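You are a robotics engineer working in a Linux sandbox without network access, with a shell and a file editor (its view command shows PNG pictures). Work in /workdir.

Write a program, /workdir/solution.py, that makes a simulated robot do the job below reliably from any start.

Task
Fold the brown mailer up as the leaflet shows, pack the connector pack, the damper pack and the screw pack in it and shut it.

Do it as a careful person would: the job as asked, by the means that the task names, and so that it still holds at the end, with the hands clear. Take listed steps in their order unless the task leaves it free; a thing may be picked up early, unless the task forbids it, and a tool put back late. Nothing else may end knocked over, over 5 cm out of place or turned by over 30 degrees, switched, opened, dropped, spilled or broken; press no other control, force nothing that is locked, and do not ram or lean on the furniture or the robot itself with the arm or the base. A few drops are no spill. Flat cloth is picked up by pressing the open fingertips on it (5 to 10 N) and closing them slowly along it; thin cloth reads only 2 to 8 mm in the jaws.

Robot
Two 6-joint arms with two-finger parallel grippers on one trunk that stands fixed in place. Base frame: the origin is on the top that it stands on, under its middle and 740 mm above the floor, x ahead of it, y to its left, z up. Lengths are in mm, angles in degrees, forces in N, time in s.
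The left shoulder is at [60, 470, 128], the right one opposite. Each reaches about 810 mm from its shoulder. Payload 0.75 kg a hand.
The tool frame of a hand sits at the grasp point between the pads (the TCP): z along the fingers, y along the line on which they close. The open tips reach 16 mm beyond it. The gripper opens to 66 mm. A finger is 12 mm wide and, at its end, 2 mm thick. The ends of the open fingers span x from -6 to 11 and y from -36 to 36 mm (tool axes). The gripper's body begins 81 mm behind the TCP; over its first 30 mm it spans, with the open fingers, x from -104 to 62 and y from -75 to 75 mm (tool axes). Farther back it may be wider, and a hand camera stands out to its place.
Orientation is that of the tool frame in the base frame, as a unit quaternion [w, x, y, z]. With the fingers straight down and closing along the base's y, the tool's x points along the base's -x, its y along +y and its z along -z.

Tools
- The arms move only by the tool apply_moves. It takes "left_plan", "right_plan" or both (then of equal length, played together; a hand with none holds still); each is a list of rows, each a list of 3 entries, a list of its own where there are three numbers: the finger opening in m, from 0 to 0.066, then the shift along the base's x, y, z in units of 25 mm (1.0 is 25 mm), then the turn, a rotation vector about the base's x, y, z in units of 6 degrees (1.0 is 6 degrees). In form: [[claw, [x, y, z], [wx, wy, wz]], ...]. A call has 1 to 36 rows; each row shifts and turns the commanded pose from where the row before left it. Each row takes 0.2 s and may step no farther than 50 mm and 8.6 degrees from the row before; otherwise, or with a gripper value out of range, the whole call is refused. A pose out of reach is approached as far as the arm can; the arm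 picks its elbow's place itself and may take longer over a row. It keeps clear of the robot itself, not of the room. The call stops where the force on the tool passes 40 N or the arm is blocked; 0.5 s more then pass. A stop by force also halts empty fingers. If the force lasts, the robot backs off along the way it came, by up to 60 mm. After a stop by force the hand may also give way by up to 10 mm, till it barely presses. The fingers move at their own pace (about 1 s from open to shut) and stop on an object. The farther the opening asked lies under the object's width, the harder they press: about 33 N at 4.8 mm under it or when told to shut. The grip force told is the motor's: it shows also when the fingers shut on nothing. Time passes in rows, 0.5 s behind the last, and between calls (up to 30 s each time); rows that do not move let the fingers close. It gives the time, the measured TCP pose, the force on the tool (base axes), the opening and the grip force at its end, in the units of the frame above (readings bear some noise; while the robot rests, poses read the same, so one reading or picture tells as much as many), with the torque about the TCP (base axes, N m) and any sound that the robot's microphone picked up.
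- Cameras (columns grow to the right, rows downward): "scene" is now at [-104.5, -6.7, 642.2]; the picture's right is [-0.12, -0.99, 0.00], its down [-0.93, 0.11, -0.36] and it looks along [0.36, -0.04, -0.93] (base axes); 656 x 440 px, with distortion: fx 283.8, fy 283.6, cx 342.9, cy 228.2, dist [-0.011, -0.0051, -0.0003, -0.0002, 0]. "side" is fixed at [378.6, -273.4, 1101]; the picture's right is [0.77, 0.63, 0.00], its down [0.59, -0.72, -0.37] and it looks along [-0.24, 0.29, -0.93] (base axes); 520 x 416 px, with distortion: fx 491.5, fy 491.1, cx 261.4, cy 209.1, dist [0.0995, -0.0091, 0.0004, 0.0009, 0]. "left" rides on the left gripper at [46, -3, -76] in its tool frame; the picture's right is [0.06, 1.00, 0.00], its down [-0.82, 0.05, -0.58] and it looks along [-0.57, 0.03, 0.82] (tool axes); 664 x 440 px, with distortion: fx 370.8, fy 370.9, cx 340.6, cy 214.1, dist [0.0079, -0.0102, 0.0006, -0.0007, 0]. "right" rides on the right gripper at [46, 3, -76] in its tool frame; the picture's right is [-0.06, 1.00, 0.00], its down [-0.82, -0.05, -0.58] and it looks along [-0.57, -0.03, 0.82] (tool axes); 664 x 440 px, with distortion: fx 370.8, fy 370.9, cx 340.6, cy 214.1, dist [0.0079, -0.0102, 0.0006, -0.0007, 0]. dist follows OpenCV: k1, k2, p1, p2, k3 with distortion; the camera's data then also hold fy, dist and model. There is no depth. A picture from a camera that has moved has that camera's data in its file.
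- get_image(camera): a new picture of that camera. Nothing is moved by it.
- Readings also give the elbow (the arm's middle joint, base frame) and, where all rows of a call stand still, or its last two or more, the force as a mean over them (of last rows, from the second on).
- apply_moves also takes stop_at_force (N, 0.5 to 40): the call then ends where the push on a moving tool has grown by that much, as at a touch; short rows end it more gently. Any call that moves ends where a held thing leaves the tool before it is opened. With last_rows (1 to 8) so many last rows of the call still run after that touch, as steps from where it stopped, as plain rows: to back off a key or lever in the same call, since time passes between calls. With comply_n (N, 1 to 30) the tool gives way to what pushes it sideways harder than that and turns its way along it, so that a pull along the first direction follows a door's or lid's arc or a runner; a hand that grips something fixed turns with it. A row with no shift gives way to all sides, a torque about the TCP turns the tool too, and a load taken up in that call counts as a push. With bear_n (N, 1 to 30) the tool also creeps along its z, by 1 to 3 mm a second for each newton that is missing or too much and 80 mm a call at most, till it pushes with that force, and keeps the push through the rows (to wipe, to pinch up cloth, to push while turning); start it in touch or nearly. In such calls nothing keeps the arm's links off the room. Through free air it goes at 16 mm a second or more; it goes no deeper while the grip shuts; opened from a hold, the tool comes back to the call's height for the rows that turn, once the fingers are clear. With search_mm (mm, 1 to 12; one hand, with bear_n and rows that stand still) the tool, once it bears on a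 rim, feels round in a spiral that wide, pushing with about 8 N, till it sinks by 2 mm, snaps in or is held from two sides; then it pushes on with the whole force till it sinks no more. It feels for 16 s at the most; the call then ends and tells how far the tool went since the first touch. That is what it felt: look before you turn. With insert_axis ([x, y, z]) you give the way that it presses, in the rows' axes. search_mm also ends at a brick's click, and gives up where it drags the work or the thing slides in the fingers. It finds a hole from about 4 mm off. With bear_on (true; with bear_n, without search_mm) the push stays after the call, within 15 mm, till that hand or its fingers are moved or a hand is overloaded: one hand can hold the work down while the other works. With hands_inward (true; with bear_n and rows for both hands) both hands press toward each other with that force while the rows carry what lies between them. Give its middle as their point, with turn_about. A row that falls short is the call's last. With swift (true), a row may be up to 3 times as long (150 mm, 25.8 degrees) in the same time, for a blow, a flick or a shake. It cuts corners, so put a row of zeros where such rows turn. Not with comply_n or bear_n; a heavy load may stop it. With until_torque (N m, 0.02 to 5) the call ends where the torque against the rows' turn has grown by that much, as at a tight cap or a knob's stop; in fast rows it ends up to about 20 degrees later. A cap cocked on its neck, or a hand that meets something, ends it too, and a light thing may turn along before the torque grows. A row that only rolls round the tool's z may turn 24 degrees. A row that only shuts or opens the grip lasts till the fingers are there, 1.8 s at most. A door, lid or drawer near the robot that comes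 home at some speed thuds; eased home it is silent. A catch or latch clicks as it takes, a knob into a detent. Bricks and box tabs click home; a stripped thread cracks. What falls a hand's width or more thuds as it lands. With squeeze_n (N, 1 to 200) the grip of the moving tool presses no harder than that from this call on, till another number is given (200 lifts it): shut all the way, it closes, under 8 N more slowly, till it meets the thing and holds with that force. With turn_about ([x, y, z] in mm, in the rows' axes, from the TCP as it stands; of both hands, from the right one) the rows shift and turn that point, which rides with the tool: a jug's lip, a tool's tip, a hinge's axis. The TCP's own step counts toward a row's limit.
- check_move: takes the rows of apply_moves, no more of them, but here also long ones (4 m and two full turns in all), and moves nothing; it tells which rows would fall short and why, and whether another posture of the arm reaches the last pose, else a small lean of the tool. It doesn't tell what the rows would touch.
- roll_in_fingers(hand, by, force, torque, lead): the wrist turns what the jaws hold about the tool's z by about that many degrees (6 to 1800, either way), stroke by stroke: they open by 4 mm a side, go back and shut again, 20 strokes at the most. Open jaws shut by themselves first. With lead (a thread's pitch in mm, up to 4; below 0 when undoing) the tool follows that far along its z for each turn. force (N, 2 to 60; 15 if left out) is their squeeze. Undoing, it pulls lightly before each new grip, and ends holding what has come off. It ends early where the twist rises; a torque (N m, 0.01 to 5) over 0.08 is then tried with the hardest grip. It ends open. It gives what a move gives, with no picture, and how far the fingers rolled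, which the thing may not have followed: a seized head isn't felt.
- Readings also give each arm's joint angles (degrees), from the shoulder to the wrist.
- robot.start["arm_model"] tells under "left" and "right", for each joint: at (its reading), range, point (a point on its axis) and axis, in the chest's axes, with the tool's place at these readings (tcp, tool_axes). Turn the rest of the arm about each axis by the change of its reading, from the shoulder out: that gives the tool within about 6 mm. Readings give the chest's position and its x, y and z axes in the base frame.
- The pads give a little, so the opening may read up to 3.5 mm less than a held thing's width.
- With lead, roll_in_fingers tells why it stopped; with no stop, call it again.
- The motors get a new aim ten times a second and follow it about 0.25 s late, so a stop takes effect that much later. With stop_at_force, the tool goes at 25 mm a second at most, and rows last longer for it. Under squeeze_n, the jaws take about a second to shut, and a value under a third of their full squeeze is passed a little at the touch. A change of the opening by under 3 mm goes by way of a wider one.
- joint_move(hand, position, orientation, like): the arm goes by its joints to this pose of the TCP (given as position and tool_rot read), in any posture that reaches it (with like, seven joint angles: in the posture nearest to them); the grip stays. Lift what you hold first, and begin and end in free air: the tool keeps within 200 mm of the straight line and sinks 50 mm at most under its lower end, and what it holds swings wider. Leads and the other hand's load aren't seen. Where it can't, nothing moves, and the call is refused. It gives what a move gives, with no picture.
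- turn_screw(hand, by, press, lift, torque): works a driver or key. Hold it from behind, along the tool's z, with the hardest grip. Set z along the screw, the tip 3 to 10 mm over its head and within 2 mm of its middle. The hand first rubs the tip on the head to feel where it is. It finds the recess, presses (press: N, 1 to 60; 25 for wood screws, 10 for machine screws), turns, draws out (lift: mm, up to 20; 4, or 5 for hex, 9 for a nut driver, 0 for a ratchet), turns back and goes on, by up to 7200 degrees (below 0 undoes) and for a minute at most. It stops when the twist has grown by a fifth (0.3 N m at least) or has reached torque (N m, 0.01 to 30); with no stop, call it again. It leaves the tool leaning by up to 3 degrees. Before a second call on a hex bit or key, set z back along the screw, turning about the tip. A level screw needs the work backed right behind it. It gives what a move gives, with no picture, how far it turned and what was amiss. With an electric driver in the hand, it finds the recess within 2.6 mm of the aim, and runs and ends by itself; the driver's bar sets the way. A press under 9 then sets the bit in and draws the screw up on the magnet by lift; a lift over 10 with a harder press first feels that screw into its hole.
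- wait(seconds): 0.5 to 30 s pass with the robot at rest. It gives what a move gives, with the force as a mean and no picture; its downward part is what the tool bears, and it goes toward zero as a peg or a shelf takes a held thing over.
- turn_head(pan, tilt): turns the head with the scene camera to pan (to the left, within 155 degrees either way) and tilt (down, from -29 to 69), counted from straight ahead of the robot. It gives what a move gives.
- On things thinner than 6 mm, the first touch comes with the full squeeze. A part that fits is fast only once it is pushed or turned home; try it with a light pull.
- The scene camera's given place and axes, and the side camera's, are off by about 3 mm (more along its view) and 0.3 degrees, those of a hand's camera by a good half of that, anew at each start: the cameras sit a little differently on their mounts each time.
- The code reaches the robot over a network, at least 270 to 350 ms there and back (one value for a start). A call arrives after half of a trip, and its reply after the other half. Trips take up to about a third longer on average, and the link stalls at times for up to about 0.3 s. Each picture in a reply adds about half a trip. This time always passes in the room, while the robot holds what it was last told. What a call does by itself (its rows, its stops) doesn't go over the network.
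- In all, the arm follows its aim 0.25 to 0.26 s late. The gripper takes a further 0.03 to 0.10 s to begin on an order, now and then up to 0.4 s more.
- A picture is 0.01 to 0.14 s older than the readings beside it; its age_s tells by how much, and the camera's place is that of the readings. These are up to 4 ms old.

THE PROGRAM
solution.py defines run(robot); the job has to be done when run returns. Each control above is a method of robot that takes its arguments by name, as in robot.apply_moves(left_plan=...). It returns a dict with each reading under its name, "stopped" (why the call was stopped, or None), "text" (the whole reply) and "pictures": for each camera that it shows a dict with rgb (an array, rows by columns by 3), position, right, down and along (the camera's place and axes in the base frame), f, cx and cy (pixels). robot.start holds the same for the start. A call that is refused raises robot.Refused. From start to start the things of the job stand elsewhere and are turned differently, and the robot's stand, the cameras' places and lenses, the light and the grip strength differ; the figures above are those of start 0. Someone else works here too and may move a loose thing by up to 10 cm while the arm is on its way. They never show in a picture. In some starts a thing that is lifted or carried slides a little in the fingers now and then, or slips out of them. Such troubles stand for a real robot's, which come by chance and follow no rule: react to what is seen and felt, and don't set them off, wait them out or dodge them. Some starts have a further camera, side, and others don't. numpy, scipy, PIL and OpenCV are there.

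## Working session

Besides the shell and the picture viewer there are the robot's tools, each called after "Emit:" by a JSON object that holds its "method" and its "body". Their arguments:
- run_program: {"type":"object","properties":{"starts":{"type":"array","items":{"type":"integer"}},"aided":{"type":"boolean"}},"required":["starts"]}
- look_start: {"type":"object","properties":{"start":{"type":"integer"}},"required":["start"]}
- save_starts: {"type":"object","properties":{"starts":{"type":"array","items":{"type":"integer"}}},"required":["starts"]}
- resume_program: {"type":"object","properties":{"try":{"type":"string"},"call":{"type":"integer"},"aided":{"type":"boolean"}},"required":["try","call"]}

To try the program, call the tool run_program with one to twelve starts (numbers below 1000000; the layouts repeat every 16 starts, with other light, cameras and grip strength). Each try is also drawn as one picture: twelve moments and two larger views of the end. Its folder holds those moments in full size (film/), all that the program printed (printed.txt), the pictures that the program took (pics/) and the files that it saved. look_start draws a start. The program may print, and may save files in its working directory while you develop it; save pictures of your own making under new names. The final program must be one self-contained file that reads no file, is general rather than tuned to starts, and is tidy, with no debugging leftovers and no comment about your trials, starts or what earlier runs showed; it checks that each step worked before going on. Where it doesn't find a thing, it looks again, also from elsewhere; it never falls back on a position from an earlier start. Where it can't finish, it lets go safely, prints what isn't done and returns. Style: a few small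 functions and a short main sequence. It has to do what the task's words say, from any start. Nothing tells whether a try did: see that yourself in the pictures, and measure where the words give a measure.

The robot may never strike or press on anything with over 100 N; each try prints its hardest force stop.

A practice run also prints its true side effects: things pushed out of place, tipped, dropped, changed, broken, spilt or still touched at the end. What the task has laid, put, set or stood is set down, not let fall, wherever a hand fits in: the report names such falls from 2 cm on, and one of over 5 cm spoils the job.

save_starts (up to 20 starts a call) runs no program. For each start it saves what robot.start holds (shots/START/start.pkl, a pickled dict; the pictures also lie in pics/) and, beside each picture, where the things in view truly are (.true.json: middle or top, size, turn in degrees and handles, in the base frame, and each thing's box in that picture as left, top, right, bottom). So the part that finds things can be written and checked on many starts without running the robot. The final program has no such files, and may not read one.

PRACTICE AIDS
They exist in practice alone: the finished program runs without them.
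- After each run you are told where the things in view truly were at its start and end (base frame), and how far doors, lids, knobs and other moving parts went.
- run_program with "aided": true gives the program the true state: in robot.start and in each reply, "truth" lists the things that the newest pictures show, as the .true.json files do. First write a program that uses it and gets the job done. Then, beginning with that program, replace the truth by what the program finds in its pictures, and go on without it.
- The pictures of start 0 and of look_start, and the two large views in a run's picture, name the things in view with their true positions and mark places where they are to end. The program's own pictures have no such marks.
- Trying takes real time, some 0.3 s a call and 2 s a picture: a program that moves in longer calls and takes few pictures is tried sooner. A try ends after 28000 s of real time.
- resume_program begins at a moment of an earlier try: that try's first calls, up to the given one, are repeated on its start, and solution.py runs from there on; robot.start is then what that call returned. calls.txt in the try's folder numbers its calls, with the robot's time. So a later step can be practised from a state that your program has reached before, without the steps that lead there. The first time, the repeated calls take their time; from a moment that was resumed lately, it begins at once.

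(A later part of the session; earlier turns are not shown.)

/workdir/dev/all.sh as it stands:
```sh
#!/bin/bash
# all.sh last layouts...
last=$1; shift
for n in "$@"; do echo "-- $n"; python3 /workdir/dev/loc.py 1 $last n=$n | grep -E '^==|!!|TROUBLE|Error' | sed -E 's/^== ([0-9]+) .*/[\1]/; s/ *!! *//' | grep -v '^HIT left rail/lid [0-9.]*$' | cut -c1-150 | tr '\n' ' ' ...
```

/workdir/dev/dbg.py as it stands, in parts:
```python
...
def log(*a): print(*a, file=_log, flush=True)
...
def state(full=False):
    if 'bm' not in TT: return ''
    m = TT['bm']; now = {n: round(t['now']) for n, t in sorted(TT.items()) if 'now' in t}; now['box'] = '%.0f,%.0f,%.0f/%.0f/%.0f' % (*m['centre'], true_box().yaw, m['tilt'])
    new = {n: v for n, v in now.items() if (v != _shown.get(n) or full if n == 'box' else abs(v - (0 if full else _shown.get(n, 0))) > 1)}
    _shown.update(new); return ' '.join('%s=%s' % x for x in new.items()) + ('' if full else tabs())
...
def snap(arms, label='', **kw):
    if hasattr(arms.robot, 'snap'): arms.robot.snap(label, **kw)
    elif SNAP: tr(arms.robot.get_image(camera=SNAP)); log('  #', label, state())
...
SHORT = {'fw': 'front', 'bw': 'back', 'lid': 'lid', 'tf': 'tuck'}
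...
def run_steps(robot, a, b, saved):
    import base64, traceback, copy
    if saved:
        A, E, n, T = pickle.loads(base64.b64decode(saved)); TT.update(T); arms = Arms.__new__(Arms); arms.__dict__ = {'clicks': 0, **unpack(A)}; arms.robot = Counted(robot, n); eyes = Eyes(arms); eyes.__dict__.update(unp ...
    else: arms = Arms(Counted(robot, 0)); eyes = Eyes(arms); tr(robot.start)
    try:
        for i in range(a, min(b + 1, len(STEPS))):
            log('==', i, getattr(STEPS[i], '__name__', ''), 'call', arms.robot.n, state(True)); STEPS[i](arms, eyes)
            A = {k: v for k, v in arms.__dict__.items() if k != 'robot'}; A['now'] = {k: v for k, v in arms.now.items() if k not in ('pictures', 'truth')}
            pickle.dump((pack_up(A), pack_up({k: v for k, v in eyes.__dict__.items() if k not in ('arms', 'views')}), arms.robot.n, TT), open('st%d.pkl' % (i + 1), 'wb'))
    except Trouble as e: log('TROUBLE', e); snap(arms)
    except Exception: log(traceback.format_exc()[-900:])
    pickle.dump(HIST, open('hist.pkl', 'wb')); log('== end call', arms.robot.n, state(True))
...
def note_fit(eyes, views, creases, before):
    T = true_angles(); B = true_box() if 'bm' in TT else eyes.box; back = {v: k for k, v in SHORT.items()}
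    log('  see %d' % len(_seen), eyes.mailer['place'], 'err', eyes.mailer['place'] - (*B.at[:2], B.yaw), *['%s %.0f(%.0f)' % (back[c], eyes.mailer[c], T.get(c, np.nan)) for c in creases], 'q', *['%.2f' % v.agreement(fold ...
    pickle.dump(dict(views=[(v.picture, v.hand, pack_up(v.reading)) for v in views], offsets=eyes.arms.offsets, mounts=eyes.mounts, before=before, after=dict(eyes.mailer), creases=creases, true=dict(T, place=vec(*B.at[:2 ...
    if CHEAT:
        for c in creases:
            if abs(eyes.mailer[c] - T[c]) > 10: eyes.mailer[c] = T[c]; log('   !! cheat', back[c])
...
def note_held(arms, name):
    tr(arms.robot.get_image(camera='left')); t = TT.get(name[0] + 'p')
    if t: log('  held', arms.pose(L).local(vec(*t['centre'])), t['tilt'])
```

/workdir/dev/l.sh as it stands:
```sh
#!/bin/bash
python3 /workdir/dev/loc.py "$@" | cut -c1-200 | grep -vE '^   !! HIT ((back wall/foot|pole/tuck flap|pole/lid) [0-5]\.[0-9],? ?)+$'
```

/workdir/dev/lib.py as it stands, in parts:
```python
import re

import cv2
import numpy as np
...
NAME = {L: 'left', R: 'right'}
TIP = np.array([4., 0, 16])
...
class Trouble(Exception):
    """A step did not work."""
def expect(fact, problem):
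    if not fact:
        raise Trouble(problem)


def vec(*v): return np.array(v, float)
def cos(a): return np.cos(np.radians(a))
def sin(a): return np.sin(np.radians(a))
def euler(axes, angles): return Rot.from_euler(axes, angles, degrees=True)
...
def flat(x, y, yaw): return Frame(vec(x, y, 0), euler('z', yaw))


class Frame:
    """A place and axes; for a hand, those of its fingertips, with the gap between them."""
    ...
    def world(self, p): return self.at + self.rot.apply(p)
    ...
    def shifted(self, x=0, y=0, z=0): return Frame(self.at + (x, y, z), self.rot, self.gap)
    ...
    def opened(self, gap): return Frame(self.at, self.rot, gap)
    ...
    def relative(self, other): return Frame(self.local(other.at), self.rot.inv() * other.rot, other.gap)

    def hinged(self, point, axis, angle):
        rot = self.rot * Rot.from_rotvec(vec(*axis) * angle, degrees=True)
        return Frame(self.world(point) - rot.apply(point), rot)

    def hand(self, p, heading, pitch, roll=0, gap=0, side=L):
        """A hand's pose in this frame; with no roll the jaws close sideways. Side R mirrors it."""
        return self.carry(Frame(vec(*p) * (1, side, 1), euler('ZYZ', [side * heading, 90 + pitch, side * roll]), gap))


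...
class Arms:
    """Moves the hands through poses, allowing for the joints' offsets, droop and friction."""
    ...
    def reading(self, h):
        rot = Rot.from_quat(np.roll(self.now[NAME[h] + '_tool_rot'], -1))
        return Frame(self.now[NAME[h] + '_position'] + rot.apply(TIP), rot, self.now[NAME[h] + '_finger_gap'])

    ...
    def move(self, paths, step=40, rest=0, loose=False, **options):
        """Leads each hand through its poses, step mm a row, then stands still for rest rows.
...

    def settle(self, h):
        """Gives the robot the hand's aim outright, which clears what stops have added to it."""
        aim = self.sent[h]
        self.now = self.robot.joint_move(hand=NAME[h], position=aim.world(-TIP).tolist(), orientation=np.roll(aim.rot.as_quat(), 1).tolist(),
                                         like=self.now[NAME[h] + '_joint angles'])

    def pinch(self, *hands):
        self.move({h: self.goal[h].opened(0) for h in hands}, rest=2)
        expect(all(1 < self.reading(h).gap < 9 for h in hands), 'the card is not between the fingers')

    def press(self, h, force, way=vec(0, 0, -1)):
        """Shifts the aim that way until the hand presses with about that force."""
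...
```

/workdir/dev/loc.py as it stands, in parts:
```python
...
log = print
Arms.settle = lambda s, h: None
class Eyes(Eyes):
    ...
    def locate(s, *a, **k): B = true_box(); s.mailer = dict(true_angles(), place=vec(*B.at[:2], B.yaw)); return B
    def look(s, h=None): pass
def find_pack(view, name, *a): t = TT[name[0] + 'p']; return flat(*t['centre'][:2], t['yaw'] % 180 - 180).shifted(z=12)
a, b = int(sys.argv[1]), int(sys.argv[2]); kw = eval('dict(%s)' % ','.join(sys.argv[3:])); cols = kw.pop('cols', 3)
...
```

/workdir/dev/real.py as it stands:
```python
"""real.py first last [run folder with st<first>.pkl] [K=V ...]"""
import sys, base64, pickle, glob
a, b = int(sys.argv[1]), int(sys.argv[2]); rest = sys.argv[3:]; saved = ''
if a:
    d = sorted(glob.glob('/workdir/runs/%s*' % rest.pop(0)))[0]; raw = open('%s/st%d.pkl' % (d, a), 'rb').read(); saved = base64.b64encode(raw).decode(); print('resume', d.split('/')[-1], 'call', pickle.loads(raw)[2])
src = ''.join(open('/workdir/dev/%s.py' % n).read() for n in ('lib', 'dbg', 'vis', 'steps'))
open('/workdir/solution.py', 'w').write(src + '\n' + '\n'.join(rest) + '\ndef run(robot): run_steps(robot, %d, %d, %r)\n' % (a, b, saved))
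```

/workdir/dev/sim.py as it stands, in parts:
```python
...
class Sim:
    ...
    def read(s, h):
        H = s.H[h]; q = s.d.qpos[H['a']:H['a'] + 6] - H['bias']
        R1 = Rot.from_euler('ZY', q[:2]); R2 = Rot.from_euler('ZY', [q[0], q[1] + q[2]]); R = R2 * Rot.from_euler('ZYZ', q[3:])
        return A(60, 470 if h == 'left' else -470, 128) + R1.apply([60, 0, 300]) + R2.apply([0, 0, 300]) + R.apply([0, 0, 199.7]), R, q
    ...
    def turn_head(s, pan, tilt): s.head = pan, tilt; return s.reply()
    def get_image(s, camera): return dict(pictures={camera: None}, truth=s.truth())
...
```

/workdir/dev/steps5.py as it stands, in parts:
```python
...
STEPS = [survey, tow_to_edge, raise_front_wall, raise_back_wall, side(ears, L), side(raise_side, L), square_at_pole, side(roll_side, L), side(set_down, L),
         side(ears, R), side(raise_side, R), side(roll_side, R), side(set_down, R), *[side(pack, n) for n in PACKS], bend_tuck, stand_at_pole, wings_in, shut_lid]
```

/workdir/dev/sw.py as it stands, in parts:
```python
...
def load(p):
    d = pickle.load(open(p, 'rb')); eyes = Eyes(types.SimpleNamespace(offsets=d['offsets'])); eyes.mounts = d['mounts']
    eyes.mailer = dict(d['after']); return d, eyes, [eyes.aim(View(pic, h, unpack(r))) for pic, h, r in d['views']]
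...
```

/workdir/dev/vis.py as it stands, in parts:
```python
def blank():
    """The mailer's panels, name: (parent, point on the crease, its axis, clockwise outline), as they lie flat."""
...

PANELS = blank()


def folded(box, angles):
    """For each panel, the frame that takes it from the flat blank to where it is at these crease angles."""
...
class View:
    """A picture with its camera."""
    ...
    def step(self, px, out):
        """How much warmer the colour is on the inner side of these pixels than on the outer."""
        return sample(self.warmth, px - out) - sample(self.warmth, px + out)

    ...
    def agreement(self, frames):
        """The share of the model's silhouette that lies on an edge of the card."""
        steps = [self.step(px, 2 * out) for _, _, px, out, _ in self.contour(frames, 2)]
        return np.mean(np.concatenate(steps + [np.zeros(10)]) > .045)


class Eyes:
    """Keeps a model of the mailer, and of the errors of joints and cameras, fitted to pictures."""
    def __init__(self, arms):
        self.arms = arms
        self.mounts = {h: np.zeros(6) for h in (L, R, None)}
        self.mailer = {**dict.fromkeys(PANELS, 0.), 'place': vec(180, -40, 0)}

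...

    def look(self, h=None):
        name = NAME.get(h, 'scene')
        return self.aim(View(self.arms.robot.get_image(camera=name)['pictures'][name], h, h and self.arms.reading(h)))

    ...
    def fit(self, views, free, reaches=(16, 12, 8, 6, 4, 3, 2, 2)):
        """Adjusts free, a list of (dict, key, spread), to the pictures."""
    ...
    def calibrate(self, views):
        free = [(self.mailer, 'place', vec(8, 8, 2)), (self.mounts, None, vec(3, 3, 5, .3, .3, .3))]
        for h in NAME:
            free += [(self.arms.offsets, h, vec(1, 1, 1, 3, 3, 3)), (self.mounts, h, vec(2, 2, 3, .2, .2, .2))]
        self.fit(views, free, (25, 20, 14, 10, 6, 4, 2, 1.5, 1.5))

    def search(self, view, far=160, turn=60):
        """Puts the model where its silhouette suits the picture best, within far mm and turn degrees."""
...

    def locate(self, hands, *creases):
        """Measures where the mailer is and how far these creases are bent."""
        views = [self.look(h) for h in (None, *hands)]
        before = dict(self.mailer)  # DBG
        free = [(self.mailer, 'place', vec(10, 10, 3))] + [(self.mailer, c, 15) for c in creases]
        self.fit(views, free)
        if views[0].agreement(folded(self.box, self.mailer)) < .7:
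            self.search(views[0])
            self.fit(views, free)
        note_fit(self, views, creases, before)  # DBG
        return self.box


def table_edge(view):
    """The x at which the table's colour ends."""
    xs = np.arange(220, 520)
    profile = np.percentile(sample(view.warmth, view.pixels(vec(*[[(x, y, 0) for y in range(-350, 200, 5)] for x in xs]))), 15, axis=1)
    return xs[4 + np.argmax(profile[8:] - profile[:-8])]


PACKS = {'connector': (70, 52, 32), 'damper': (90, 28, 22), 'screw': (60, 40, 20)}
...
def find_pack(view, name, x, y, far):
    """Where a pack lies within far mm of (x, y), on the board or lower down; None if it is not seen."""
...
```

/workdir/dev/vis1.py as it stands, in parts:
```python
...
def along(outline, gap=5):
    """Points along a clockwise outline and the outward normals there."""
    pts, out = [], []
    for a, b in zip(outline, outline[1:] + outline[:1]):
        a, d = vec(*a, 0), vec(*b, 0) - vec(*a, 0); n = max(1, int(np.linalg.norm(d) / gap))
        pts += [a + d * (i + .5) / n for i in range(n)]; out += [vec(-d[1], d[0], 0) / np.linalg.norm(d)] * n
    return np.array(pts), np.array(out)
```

```bash
cd /workdir/dev && cp steps.py steps6.py && cp vis.py vis2.py && cat > steps.py <<'EOF'


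TABLE = flat(0, 0, 0)
SLOTS = {'connector': (-51, -8), 'damper': (6, -8), 'screw': (54, 8)}  # each pack's y in the mailer, and the hand's lean there


def front(box, angle): return box.hinged((59.2, 0, 1.5), (0, -1, 0), angle)
def rear(box, angle): return box.hinged((-59.2, 0, 1.5), (0, 1, 0), angle)
def lid_at(box, angle): return box.carry(Frame(vec(-59.2, 0, 64.3), euler('y', angle)))
def glide(box, goal): return [flat(*p) for p in np.linspace([*box.at[:2], box.yaw], [*goal.at[:2], goal.yaw], 5)[1:]]
def aside(h): return TABLE.hand((300, 260, 170), -75, 65, -30, 66, h)
def wall_grip(box, h, angle, gap=0): return front(box, angle).hand((90, 58, 1.5), 204, 0, -90, gap, h)


def survey(arms, eyes):
    """Finds the blank and the table's edge, and learns from the blank how far joints and cameras are off."""
    arms.move({h: aside(h) for h in NAME}, rest=1)
    over = flat(*eyes.locate([]).at[:2], 0)
    views = [eyes.look(h) for h in (None, L, R)]
    for pose in (((40, 120, 160), -90, 25, -130), ((-30, 100, 110), -90, 55, -90), ((-30, 90, 130), -90, 90, -90),
                 ((0, 150, 120), -90, 90, 0), ((120, 100, 100), -135, 70, 0)):
        arms.move({h: over.hand(*pose, 66, h) for h in NAME}, rest=1)
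        views += [eyes.look(h) for h in NAME]
    eyes.calibrate(views)
    note_fit(eyes, views, (), {})  # DBG
    expect(eyes.score(views) > .55 * len(views), 'the pictures of the blank do not agree')
    eyes.edge = table_edge(views[0])
    log(eyes.edge, arms.offsets)  # DBG
    arms.move({h: aside(h) for h in NAME})


def tow_to_edge(arms, eyes):
    """Slides the blank under a fingertip until its front wall overhangs the table."""
    for _ in range(5):
        box = eyes.locate(NAME)
        way = (eyes.edge + 4, -190) - box.world((59, -30, 0))[:2]
        if abs(way[0]) < 12 and abs(way[1]) < 45:
            return box
        pin = TABLE.hand(box.world((20, 0, 3)), 70, 80)
        arms.move({R: [pin.shifted(z=70), pin.shifted(z=10), pin.shifted(z=-3)]})
        stroke = way * (1.05 + 14 / np.linalg.norm(way))
        parts = int(np.linalg.norm(stroke) / 45) + 1
        for _ in range(parts):
            arms.press(R, 8)
            arms.move({R: arms.goal[R].shifted(*stroke / parts)}, step=8)
        here = Frame(arms.pose(R).at, pin.rot)
        arms.move({R: [here, here.shifted(z=30), aside(R)]})
        eyes.box = box.shifted(*way)
    raise Trouble('the blank does not follow the finger')


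def raise_front_wall(arms, eyes):
    box, goal = tow_to_edge(arms, eyes), flat(295, -200, -15)
    grip = TABLE.hand((92, -75, 1.5), 135, 0, 90)
    shut, pin = front(box, 35).carry(grip), TABLE.hand(box.world((0, 10, 3)), -70, 48)
    def near(x, z): return shut.shifted(*box.rot.apply((x, 0, z))).opened(66)
    arms.move({R: [near(10, 50), near(32, 25), near(32, -10)], L: [pin.shifted(z=z) for z in (70, 12, -6)]})
    arms.press(L, 10)
    arms.move({R: [near(-10, -10), shut]}, step=15)
    arms.pinch(R)
    arms.move({R: [front(b, a).carry(grip) for b, a in zip([box] + glide(box, goal), (60, 70, 80, 90, 102))],
               L: [pin.shifted(z=50), aside(L)]})
    arms.move({R: [front(goal, a).carry(grip) for a in (80, 60)]})
    free = arms.goal[R].opened(26)
    arms.move({R: [free, free.back(40).shifted(z=50), aside(R)]})
    eyes.box = goal
    eyes.confirm(NAME, 'front', 50)


def take_front_wall(arms, eyes, h):
    def grip(angle, gap=0): return wall_grip(eyes.box, h, angle, gap)
    ready = grip(min(eyes.mailer['front'], 88), 40)
    arms.move({h: [grip(88, 40).back(130), ready.back(55)]})
    arms.move({h: [ready.opened(24), ready.opened(0), ready.opened(0), grip(88)]}, step=20)
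    arms.pinch(h)
    eyes.mailer['front'] = 88


def carry(arms, eyes, h, *goals, both=False):
    """The hand that grips the mailer slides it through the goals; with both, the other hand goes along."""
    arms.move({h: arms.goal[h].shifted(z=arms.pose(h).at[2] + 1 - arms.goal[h].at[2])})
    way = [eyes.box] + [b for start, goal in zip((eyes.box, *goals), goals) for b in glide(start, goal)]
    arms.move({k: [b.carry(way[0].relative(arms.goal[k])) for b in way] for k in (NAME if both else [h])})
    eyes.box = way[-1]


def park(arms, eyes, h, *goals):
    carry(arms, eyes, h, *goals)
    arms.press(h, 10)


def let_go(arms, h):
    free = Frame(arms.pose(h).at, arms.goal[h].rot)
    arms.move({h: [free, free.opened(24), free.opened(24).back(70), aside(h)]})


def raise_back_wall(arms, eyes):
    """With the lid over the table's edge, one hand pins the base while the other lifts the lid and creases the wall."""
    def push(angle, r, y=10, swing=0, off=2):
        pitch = np.interp(angle, [0, 30, 70, 110, 165], [30, 15, 15, 22, 38])
        return box.hand(rear(TABLE, angle).world((-59.2 - r, y, -off)), -swing, pitch)
    eyes.locate(NAME, 'front', 'back')
    take_front_wall(arms, eyes, R)
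    carry(arms, eyes, R, flat(295, -210, -60), flat(eyes.edge - 46, -150, -90))
    arms.move({R: [wall_grip(eyes.box, R, a) for a in (105, 120, 138, 138, 120, 100, 78)]})
    free = arms.goal[R].opened(24)
    arms.move({R: [free, free.back(70), eyes.box.hand((90, 0, 150), 180, 60, 90)]})
    box = eyes.confirm([L], 'front', 67)
    hold, steep, under = box.hand((18, 10, 4), 180, 60, 90), box.hand((5, 10, 20), 180, 72, 90), push(0, 222, 66, 20, 20)
    arms.move({R: [steep.shifted(z=80), steep, hold.shifted(z=15)], L: [under.shifted(y=25, z=110), under.shifted(y=25), under]})
    arms.move({R: hold.shifted(z=-8)}, step=10)
    arms.press(R, 18)
    arms.move({L: [push(*p) for p in ((8, 220, 66, 20), (20, 215, 60, 20), (35, 205, 50, 20), (50, 190, 40, 15),
                                      (65, 170, 25, 10), (75, 120, 10, 10), (75, 50, 10, 10))]}, step=25)
    arms.move({L: [push(a, 50) for a in (120, 135, 145, 152)]}, step=6, rest=2)
    arms.move({L: [push(a, 52, off=6) for a in (150, 125, 100, 75)]}, step=20)
    arms.move({R: [hold.shifted(z=5), hold.back(20).shifted(z=20), hold.back(70).shifted(z=30), hold.back(140), aside(R)],
               L: [push(70, 70, off=70), push(70, 70, 150, 20, 100), aside(L)]})
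    eyes.mailer['lid'] = -14
    eyes.confirm(NAME, 'back', 65)


def fold_ear(arms, eyes, h, end):
    """Sweeps an ear in with the shut fingers; end is 1 at the front wall and -1 at the back wall."""
    def push(angle, off=7):
        p = (end * (59.2 - 42 * sin(angle) + off * cos(angle)), 95 + 42 * cos(angle) + off * sin(angle) / 3, 24)
        return box.hand(p, -90 + end * np.interp(angle, [-20, 45, 120, 160], [-25, 0, 0, 12]), 38, -90, side=h)
    park(arms, eyes, -h, flat(240, -70 - 45 * h * (end < 0), -25 * h))
    box = eyes.locate([h], 'back', 'lid')
    ready = push(-20, 22)
    arms.move({h: [ready.back(20).shifted(z=60), ready.back(20), ready]})
    arms.move({h: [push(a) for a in (*range(-10, 160, 20), 165)]}, step=10)
    arms.move({h: [push(a) for a in (140, 115, 90)] + [push(90).back(100), aside(h)]}, step=20)
    eyes.confirm([h], ('front ear' if end > 0 else 'back ear', h), 75, 'back')


def over_side(box, h, y, z, pitch, gap=0):
    """A pose beside the side wall, with the upper fingertip at (y, z)."""
    p = np.interp(y, [110, 200], [10, 25]), y + gap / 2 * sin(pitch), z - gap / 2 * cos(pitch)
    return box.hand(p, -90, pitch, -90, gap, h)


def raise_side(arms, eyes, h):
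    """Brings the side flap over the table's edge and lifts it from below; one that is rolled over is shorter."""
    park(arms, eyes, -h, flat(eyes.edge - 58, -60, -25 * h))
    box, r = eyes.locate([h], 'back', 'lid'), 55 if eyes.mailer['inner', h] > 50 else 105
    arms.move({h: [over_side(box, h, *p) for p in ((265, 110, 30), (265, 40, 15), (255, -25, 10), (205, -25, 10), (203, -2, 10))]})
    arms.move({h: [over_side(box, h, 98.2 + r * cos(a), 1.5 + r * sin(a), 10.5 + a / 4) for a in (13, 28, 43, 58, 73, 88, 94)]}, step=15)
    eyes.mailer['outer', h] = 45


def square_at_pole(arms, eyes):
    """Stands the back wall upright against the foot of the camera's pole, and eases off so that the side can roll in."""
    outward, held, prop = flat(0, 0, -40), arms.pose(R).relative(eyes.box), eyes.box.relative(arms.goal[L])
    carry(arms, eyes, R, *[outward.carry(flat(x, y, 0)) for x, y in ((245, -55), (185, 35), (120, -5), (104, -10))], both=True)
    arms.press(R, 11, outward.world((-1, 0, 0)))
    eased = Frame(arms.pose(R).at + outward.world((7, 0, 1)), arms.goal[R].rot)
    arms.move({R: eased, L: eased.carry(held).carry(prop.shifted(y=4))})
    for _ in range(2):
        arms.move({R: arms.goal[R].shifted(*eased.at - arms.pose(R).at)})
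    arms.press(R, 12)
    eyes.box = arms.pose(R).carry(held)
    log('  box', eyes.mailer['place'])  # DBG


def roll_side(arms, eyes, h):
    """Rolls the inner wall over the ears, clamps it to the outer one and presses its tabs home."""
    def roll(a):
        r, pitch = np.interp(a, [90, 150], [35, 57]), np.interp(a, [0, 90, 140], [35, 52, 90])
        y = 98.2 - 6.8 * sin(min(a, 90)) - (r - 3) * sin(a) + 2 * cos(a)
        z = 64.7 + 6.8 * cos(min(a, 90)) + r * cos(a) + 2 * sin(a)
        return over_side(eyes.box, h, y, z, pitch, 58 if a < 90 else (103 - y) / sin(pitch))
    clicks, top = arms.clicks, eyes.box.hand((5, 93, 66), -90, 90, -90, 0, h)
    arms.move({h: [roll(a) for a in (20, 45, 70, 90, 110, 130, 150, 160)]}, step=8, loose=True)
    eyes.mailer['inner', h] = 100
    for z, gap in ((15, 22), (18, 14), (18, 0), (8, 0), (8, 11), (8, 26), (82, 26)):
        arms.move({h: eyes.box.hand((10, 98, z), -90, 93, -90, gap, h)}, rest=2, loose=True)
    arms.move({h: [top.shifted(z=15), top.shifted(z=-4)]}, step=8)
    arms.press(h, 20)
    arms.move({h: [top.shifted(z=25), aside(h)]})
    expect(arms.clicks > clicks, 'the tabs did not click home')
    eyes.mailer.update({(name, h): 90 for name in ('front ear', 'back ear', 'outer', 'top', 'inner')}, back=86)


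def fold_side(arms, eyes, h):
    if eyes.mailer['top', h]:
        return
    eyes.locate(NAME, 'front', 'back', ('outer', h), ('inner', h))
    take_front_wall(arms, eyes, -h)
    if eyes.mailer['outer', h] + eyes.mailer['inner', h] < 30:
        fold_ear(arms, eyes, h, 1)
        fold_ear(arms, eyes, h, -1)
    raise_side(arms, eyes, h)
    if h == L:
        square_at_pole(arms, eyes)
    roll_side(arms, eyes, h)
    park(arms, eyes, -h, flat(240, -20, 10) if h == L else flat(190, 10, 35))
    let_go(arms, -h)
    arms.settle()


def pack_grip(name, place, spare): return place.hand((0, 0, PACKS[name][2] - 12), 180, 80, 180, PACKS[name][1] + spare)
def over_pack(name, place, height): return pack_grip(name, place, 0).shifted(*place.rot.apply((-25, 0, height))).opened(66)
def holds(arms, name): return abs(arms.pose(L).gap - PACKS[name][1]) < 5


def look_in(arms, eyes, name):
    """Where the pack lies in the mailer, or None."""
    y = SLOTS[name][0]
    above = eyes.box.hand((10, y / 2, 95), 180, 55, 180, 66)
    arms.move({L: above}, step=20, rest=1)
    place = find_pack(eyes.look(L), name, *eyes.box.world((0, y, 0))[:2], 90)
    arms.move({L: [above.back(50), aside(L)]})
    return place


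def spot(eyes, name):
    for pan in PANS:
        if place := find_pack(eyes.look(pan=pan), name, 140, 200, 300):
            return place
    raise Trouble('the pack is not to be seen')


def pick_pack(arms, eyes, name):
    """Comes down on the pack, looking again on the way, grips it and tells where it lay."""
    place = None
    for _ in range(8):
        if not place:
            arms.move({L: aside(L)})
            place, height = spot(eyes, name), 90
            arms.move({L: over_pack(name, place, 120)})
        arms.move({L: over_pack(name, place, height)}, rest=1)
        guess, place = place, find_pack(eyes.look(L), name, *place.at[:2], 90)
        if place and height < 40 and np.linalg.norm(place.at - guess.at) < 5:
            grip = pack_grip(name, place, 12)
            arms.move({L: [grip.shifted(z=22), grip]}, step=10, stop_at_force=12)
            arms.move({L: grip.opened(0)}, rest=2)
            expect(holds(arms, name), 'the fingers missed the pack')
            return place
        height = 35
    raise Trouble('the pack is not found from near')


def lay(arms, name, place, *way):
    """Carries the pack that way, sets it down at the place and lets go."""
    down = pack_grip(name, place, 5)
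    arms.move({L: [p.opened(0) for p in (arms.goal[L].shifted(z=80), *way, down.shifted(z=70))]})
    note_held(arms, name)  # DBG
    arms.move({L: down.opened(0)}, step=10)
    arms.move({L: down}, rest=2)
    arms.move({L: down.shifted(z=60)}, step=20)


def pack(arms, eyes, name):
    source = pick_pack(arms, eyes, name)
    box, (y, lean) = eyes.locate([R], 'lid'), SLOTS[name]
    slot = box.carry(Frame(vec(-3, y, 5), euler('x', lean)))
    try:
        lay(arms, name, slot, *[pack_grip(name, slot, 0).shifted(*p) for p in box.rot.apply([(60, 100 - y, 90), (20, 0, 85)])])
    except Trouble:
        if holds(arms, name):
            lay(arms, name, source)
        raise
    place = look_in(arms, eyes, name)
    expect(place and np.linalg.norm((place.at - slot.at)[:2]) < 25, 'the pack does not lie where it was put')


def bend_tuck(arms, eyes):
    def grip(angle, gap=0):
        return lid_at(eyes.box, eyes.mailer['lid']).hinged((0, 0, 113), (0, 1, 0), angle).hand((0, 60, 143), -90, 30, 0, gap, R)
    eyes.locate(NAME, 'lid')
    take_front_wall(arms, eyes, L)
    park(arms, eyes, L, flat(265, -10, 25))
    eyes.locate([R], 'lid', 'tuck')
    ready = grip(eyes.mailer['tuck'], 60)
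    arms.move({R: [ready.back(110), ready.back(40)]})
    arms.move({R: ready}, step=15)
    arms.pinch(R)
    arms.move({R: [grip(a) for a in (20, 40, 60, 80, 100, 122)]})
    arms.move({R: [grip(a) for a in (100, 80, 60)]})
    arms.move({R: [grip(60, 40), grip(60, 40).back(110), aside(R)]})
    park(arms, eyes, L, flat(180, -16, 0), flat(122, -16, 0))
    let_go(arms, L)
    eyes.confirm(NAME, 'tuck', 57, 'lid')


def fold_wings(arms, eyes):
    """Folds both wings in, tips the lid until they enter the box, and backs the box against the pole's foot."""
    def grip(h, lid, wing, gap=0):
        return lid_at(eyes.box, lid).hinged((0, 87 * h, 0), (0, 0, -h), wing).hand((0, 117, 58), -90, 46, 0, gap, h)
    lean = eyes.mailer['lid']
    ready = {h: grip(h, lean, 0, 50) for h in NAME}
    arms.move({h: [ready[h].shifted(90, 35 * h, 48), ready[h].shifted(-10, 5 * h, 48)] for h in NAME})
    arms.move({h: [ready[h], ready[h].opened(5)] for h in NAME}, step=15, rest=2)
    arms.move({h: [grip(h, lean, a, 5 * (a < 50)) for a in (5, 10, 15, 20, 30, 45, 50, 70, 92)] for h in NAME}, loose=True)
    arms.pinch(L, R)
    arms.move({h: [grip(h, a, 92) for a in (0, 10, 20, 30, 38)] for h in NAME}, step=10)
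    eyes.box = flat(107, -14, 0)
    arms.move({h: grip(h, 38, 92) for h in NAME}, step=10)


def leave_wing(arms, h):
    free = arms.goal[h].opened(18)
    arms.move({h: free}, rest=2)
    arms.move({h: [free.back(58), aside(h).opened(0), aside(h)]})


def shut_lid(arms, eyes):
    """One finger brings the lid down while the other holds the tuck flap in until it is behind the front wall."""
    def astride(lid, pitch, gap, z):
        return lid_at(eyes.box, lid).hand((-2 + gap / 2 * sin(pitch), 15, z + gap / 2 * cos(pitch)), 0, pitch, 90, gap)
    eyes.locate(NAME, 'lid', 'tuck')
    fold_wings(arms, eyes)
    leave_wing(arms, L)
    ready = astride(38, 36, 58, 88)
    arms.move({L: [ready.back(70).shifted(y=100, z=30), ready.back(70)]})
    arms.move({L: ready}, step=10)
    leave_wing(arms, R)
    arms.move({L: [astride(42, 51, 47, 86), astride(48, 66, 36, 82)]}, step=8, loose=True)
    snap(arms, 'tuck')  # DBG
    arms.move({L: [astride(a, 66, 36, 82) for a in (56, 62, 69)]}, step=5, loose=True)
    snap(arms, 'tuck')  # DBG
    expect(arms.pose(L).at[2] - arms.goal[L].at[2] < 12, 'the tuck flap met the front wall')
    for pose in ((73, 32, 46, 86), (82, 20, 55, 88), (92, 10, 60, 88)):
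        arms.move({L: astride(*pose)}, step=8, loose=True)
    arms.press(L, 9)
    arms.move({L: [arms.goal[L].shifted(z=50), aside(L)]}, step=20)
    eyes.mailer.update(dict.fromkeys(PANELS, 90))
    eyes.locate(NAME, 'lid', 'tuck')
    expect(eyes.mailer['lid'] > 80 and eyes.mailer['tuck'] > 70, 'the lid is not shut')


def withdraw(arms):
    """Lets go and draws both hands clear."""
    for h in NAME:
        free = arms.pose(h).opened(min(arms.pose(h).gap + 18, 66))
        out = free.back(58)
        for pose in (free, out, out.shifted(z=max(0, 150 - out.at[2])), aside(h)):
            with suppress(Trouble):
                arms.move({h: pose}, step=20, rest=1, loose=True)
    arms.settle()


def attempt(step, arms, eyes, *args):
    for _ in range(3):
        try:
            step(arms, eyes, *args)
            return True
        except (Trouble, arms.robot.Refused) as problem:
            print(f'{step.__name__}: {problem}')
            log('RETRY', problem)  # DBG
            withdraw(arms)
    return False


JOB = [('find the blank', survey), ('raise the front wall', raise_front_wall), ('raise the back wall', raise_back_wall),
       *[(f'fold the {NAME[h]} side', fold_side, h) for h in NAME], *[(f'put the {name} pack in', pack, name) for name in PACKS],
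       ('bend the tuck flap', bend_tuck), ('shut the lid', shut_lid)]


def run(robot):
    arms = Arms(robot)
    eyes = Eyes(arms)
    for i, (_, step, *args) in enumerate(JOB):
        if not attempt(step, arms, eyes, *args):
            print('Not done:', ', '.join(what for what, *_ in JOB[i:]))
            return
    print('The mailer is folded, packed and shut.')
EOF
python3 - <<'EOF'
s=open('vis.py').read()
def sub(a,b,new):
    global s
    i=s.index(a); j=s.index(b,i); s=s[:i]+new+s[j:]
sub('    def locate(','def table_edge','''    def score(self, views, angles={}):
        frames = folded(self.box, {**self.mailer, **angles})
        return sum(view.agreement(frames) for view in views)

    def sweep(self, views, crease):
        """Tries the crease at all angles, and takes one that suits the pictures clearly better."""
        score, angle = max((self.score(views, {crease: a}), a) for a in range(-14, 110, 7))
        if score > self.score(views) + .04:
            self.mailer[crease] = angle

    def locate(self, hands, *creases):
        """Measures where the mailer is and how far these creases are bent, with the head's and these hands' cameras."""
        free = [(self.mailer, 'place', vec(10, 10, 3))] + [(self.mailer, c, 15) for c in creases]
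        expected = dict(self.mailer)
        for pan in PANS:
            views = [self.look(h, pan) for h in (None, *hands)]
            self.fit(views, free)
            if self.score(views[:1]) < .7:
                self.mailer.update(expected)
                self.search(views[0])
                self.fit(views, free)
            for crease in creases:
                self.sweep(views, crease)
            self.fit(views, free, (6, 4, 3, 2))
            note_fit(self, views, creases, expected)  # DBG
            if self.score(views[:1]) > .6:
                return self.box
        raise Trouble('the mailer is not to be seen')

    def confirm(self, hands, crease, angle, *others):
        """Checks that a crease has stayed bent to about that angle."""
        self.mailer[crease] = angle
        self.locate(hands, *others, crease)
        expect(self.mailer[crease] > angle / 2, 'the crease has not stayed bent')
        return self.box


''')
sub('    def look(','    def aim','''    def look(self, h=None, pan=0):
        """A view from a hand or, with none, from the head."""
        if pan != self.pan:
            self.pan = pan
            self.arms.robot.turn_head(pan=pan, tilt=63)
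        name = NAME.get(h, 'scene')
        return self.aim(View(self.arms.robot.get_image(camera=name)['pictures'][name], h, h and self.arms.reading(h)))

''')
s=s.replace("        self.arms = arms\n","        self.arms, self.pan, self.edge = arms, None, None\n")
s=s.replace("PANELS = blank()\n","PANELS = blank()\nPANS = (0, 35, -35)\n")
open('vis.py','w').write(s)
s=open('lib.py').read()
s=s.replace("import re\n","import re\nfrom contextlib import suppress\n")
sub('    def settle(','    def pinch','''    def settle(self):
        """Gives the robot the hands' aims outright, which clears what stops have added to them."""
        for h, aim in self.sent.items():
            with suppress(self.robot.Refused):
                self.now = self.robot.joint_move(hand=NAME[h], position=aim.world(-TIP).tolist(), like=self.now[NAME[h] + '_joint angles'],
                                                 orientation=np.roll(aim.rot.as_quat(), 1).tolist())

''')
open('lib.py','w').write(s)
s=open('dbg.py').read()
sub("        for i in range(a, min(b + 1, len(STEPS)))","            A = {k: v",'''        for i in range(a, min(b + 1, len(JOB))):
            log('==', i, JOB[i][0], 'call', arms.robot.n, state(True))
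            if not attempt(JOB[i][1], arms, eyes, *JOB[i][2:]): raise Trouble('gave up')
''')
open('dbg.py','w').write(s)
s=open('loc.py').read()
s=s.replace("len(STEPS)","len(JOB)").replace("getattr(STEPS[i], '__name__', '')","JOB[i][0]").replace("STEPS[i](arms, eyes)","JOB[i][1](arms, eyes, *JOB[i][2:])").replace("lambda s, h: None","lambda s: None").replace("def look(s, h=None)","def look(s, h=None, pan=0)")
open('loc.py','w').write(s)
EOF
cat > sw2.py <<'EOF'
"""offline: locate from the saved priors, and with each named crease spoilt"""
from sw import *
import sw
sw.note_fit = lambda *a: None
back = {v: k for k, v in SHORT.items()}
for p in sorted(sum((glob.glob('../runs/%s.pkl' % a) for a in sys.argv[2:]), [])):
    d, eyes, views = load(p)
    if len(views) > 3: continue
    eyes.look = lambda h=None, pan=0: next(v for v in views if v.hand == h)
    out = []; t = time.time()
    for bad in [None] + list(d['creases']) * int(sys.argv[1]):
        eyes.mailer = dict(d['before'])
        if bad: eyes.mailer[bad] = 0 if d['true'][bad] > 30 else 50
        try: eyes.locate([v.hand for v in views[1:]], *d['creases'])
        except Trouble: out.append('LOST')
        e = eyes.mailer['place'] - d['after']['place']; wrong = ['%s %.0f(%.0f)' % (back[c], eyes.mailer[c], d['true'][c]) for c in d['creases'] if abs(eyes.mailer[c] - d['true'][c]) > 8]
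        if wrong or abs(e).max() > 2: out.append('[%s] %s %s' % (back.get(bad, ''), e, ' '.join(wrong)))
    if out: print(p[8:], len(views), '; '.join(out), '%.1fs' % (time.time() - t))
EOF
(python3 sw2.py 1 '038_start2/see*' 2>&1 | cut -c1-200) & ./all.sh 9 2; wait
```

```text
-- 2
[1] [2] HIT right rail/lid 3.2 HIT right rail/lid 1.6, left lump/tuck flap 0.1 HIT left lump/tuck flap 0.1 [3] [4] joints {1: array([-63. ,  66.1,  17.7, -14.4, 123.8, 107.4])} left row 10 out of reach: far TROUBLE a pose is out of reach == end bw=78 fw=68 lid=-21 box=295,-158,1/-92/0 
038_start2/see04.pkl 3 [lid] [ 0.2 -0.1  0.1] bw 28(64) lid 51(-15) 7.4s
038_start2/see05.pkl 2 [lid] [ 0.   0.1 -0. ] bw 10(60) lid 50(-15) 4.4s
038_start2/see06.pkl 2 [lid] [-0.   0.2 -0. ] bw 2(60) lid 58(-15) 5.4s
038_start2/see07.pkl 2 [lid] [ 0. -0.  0.] bw -4(48) lid 51(-15) 5.0s
038_start2/see08.pkl 2 [] [-0.  -0.1  0. ] Low 22(41); [bw] [-0.  -0.1 -0. ] Low 22(41); [lid] [-6.7  4.4  2.4] bw 62(84) lid 65(-13) Low 31(41); [Low] [0. 0. 0.] Low 22(41) 6.2s
038_start2/see10.pkl 2 [lid] [ 0.3  0.3 -0.1] bw 70(85) lid 13(-14) 4.1s
038_start2/see11.pkl 2 LOST; [lid] [ 2.1  1.9 -0.8] bw 73(85) lid 48(-14) 8.0s
038_start2/see12.pkl 2 [lid] [ 0. -0. -0.] bw 67(85) lid 19(-14) 4.7s
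038_start2/see19.pkl 3 [] [ 0.  0. -0.] lid -17(-9); LOST; [lid] [-16.1  -6.9  11.1] lid 111(-9); [tf] [ 0.1 -0.1  0. ] lid -17(-9) 10.3s
038_start2/see20.pkl 2 [] [ 0.1  0.  -0. ] lid 30(42); [lid] [ 0.1  0.  -0. ] lid 30(42); [tf] [-0.1  0.3  0.1] lid 34(42) tf 0(56) 2.9s
038_start2/see21.pkl 3 [lid] [-0.1  0.3  0. ] lid 43(87) 1.2s
```

```bash
cd /workdir/dev && python3 - <<'EOF'
s=open('vis.py').read()
def sub(a,b,new):
    global s
    i=s.index(a); j=s.index(b,i); s=s[:i]+new+s[j:]
sub('        for pan in PANS:\n            views','        raise Trouble','''        for tries, pan in enumerate((0, *PANS)):
            views = [self.look(h, pan) for h in (None, *hands)]
            if tries:
                self.search(views[0])
            self.fit(views, free)
            for crease in creases:
                self.sweep(views, crease)
            self.fit(views, free, (6, 4, 3, 2))
            note_fit(self, views, creases, expected)  # DBG
            if self.score(views[:1]) > .7 - .05 * tries:
                return self.box
            self.mailer.update(expected)
''')
open('vis.py','w').write(s)
s=open('steps.py').read()
s=s.replace("if eyes.mailer['top', h]:","if eyes.mailer['top', h] > 80:")
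open('steps.py','w').write(s)
EOF
(python3 sw2.py 0 '038_start1*/see*' 2>&1 | cut -c1-200) & ./all.sh 9 2; wait
```

```text
-- 2
[1] [2] HIT right rail/lid 3.2 HIT right rail/lid 1.6, left lump/tuck flap 0.1 HIT left lump/tuck flap 0.1 [3] HIT back wall/foot 7.3 HIT back wall/foot 8.1 HIT back wall/foot 8.1 force on left [-0.9 14.7 39.2] TROUBLE force on left [-0.9 14.7 39.2] == end Lbe=92 Lfe=92 Liw=19 Low=35 Lwt=103 bw=87 fw=88 lid=-16 box=82,-78,1/-41/0 
038_start1/see09.pkl 2 [] [ 0. -0. -0.] Low 31(41) 0.8s
038_start10/see13.pkl 2 [] [-0.  -0.   0.1] lid -24(-14) 0.6s
038_start10/see22.pkl 3 [] [ 0.  -0.1  0. ] lid 44(85) 0.8s
038_start14/see09.pkl 2 [] [ 0.  0. -0.] Low 20(42) 0.9s
038_start15/see09.pkl 2 [] [ 2.4 -2.8 -1.1] bw 80(89) Low 6(38) 0.7s
```

```bash
cd /workdir/dev && ./l.sh 3 3 | tail -22; grep "see 22" ../runs/038_start10/log.txt;  tail -2 ../runs/038_start10/log.txt
```

```text
129 l(25 205 -2) e(0 2 0) r0 F(3 2 -2) g0 | Low=4 Lwt=2
133 l(19 97 107) e(5 6 0) r1 F(-1 2 -1) g0 | Lbe=90 Lfe=90 Liw=3 Low=90 Lwt=4 box=279,-60,1/-24/0
134 r(59 -59 30) e(-1 0 -1) r0 F(0 0 -2) g2 | box=280,-61,2/-24/0
139 l(4 92 107) e(2 2 1) r0 F(3 0 1) g0 r(59 -59 29) e(4 0 -1) r1 F(7 -2 0) g2 | Lbe=88 Lfe=88 Liw=18 Low=71 Lwt=35 bw=89 fw=89 lid=-17 box=79,-78,2/-41/0
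140 r(59 -59 29) e(5 0 -1) r1 F(6 -3 2) g2 | lid=-19 box=78,-77,2/-41/0
141 r(59 -59 29) e(7 0 -2) r1 F(7 -3 3) g2 | 
142 r(59 -59 29) e(8 0 -2) r2 F(8 -3 4) g2 | 
143 r(59 -59 29) e(10 0 -2) r2 F(9 -4 5) g2 | box=78,-77,1/-41/0
   !! HIT back wall/foot 7.3
144 r(58 -59 29) e(12 0 -2) r2 F(8 -5 7) g2 | fw=91
   !! HIT back wall/foot 8.1
145 r(58 -59 29) e(14 0 -2) r3 F(11 -6 8) g2 | 
   !! HIT back wall/foot 8.1
146 r(60 -59 29) e(1 -1 -1) r0 F(-4 1 -2) g2 l(12 94 107) e(0 -1 1) r0 F(-5 1 1) g0 | fw=88 box=81,-82,2/-40/0
147 r(59 -59 29) e(3 -2 -1) r1 F(2 -1 -3) g2 | box=82,-83,2/-40/0
148 r(60 -59 31) e(2 -1 0) r1 F(5 -2 0) g2 | bw=87 lid=-17 box=82,-80,3/-41/1
149 r(59 -59 28) e(1 0 2) r1 F(-1 -9 18) g2 | box=82,-78,1/-41/0
  box [ 81.1 -79.6 -41.7]
   !! force on left [-0.9 14.7 39.2]
154 l(15 90 59) e(4 5 47) r3 F(-1 2 12) g40 | Lbe=92 Lfe=92 Low=35 Lwt=103
TROUBLE force on left [-0.9 14.7 39.2]
== end Lbe=92 Lfe=92 Liw=19 Low=35 Lwt=103 bw=87 fw=88 lid=-16 box=82,-78,1/-41/0
  see 22 [117.3 -11.1  -1. ] err [ 4.3  1.9 -0. ] lid 90(85) q 0.78 0.00 0.00
  see 22 [117.3 -11.1  -1. ] err [ 4.3  1.9 -0. ] lid 90(85) q 0.78 0.00 0.00
== end call 277 Lbe=90 Lfe=90 Liw=89 Llw=88 Low=90 Lwt=91 Rbe=90 Rfe=90 Riw=87 Rlw=88 Row=90 Rwt=92 bw=90 fw=87 lid=85 tf=47 box=113,-13,2/-1/0
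```

```bash
cd /workdir/dev && python3 real.py 0 9 "SNAP=None" && python3 -m pyflakes ../solution.py 2>/dev/null | head
```

```text
(no output)
```

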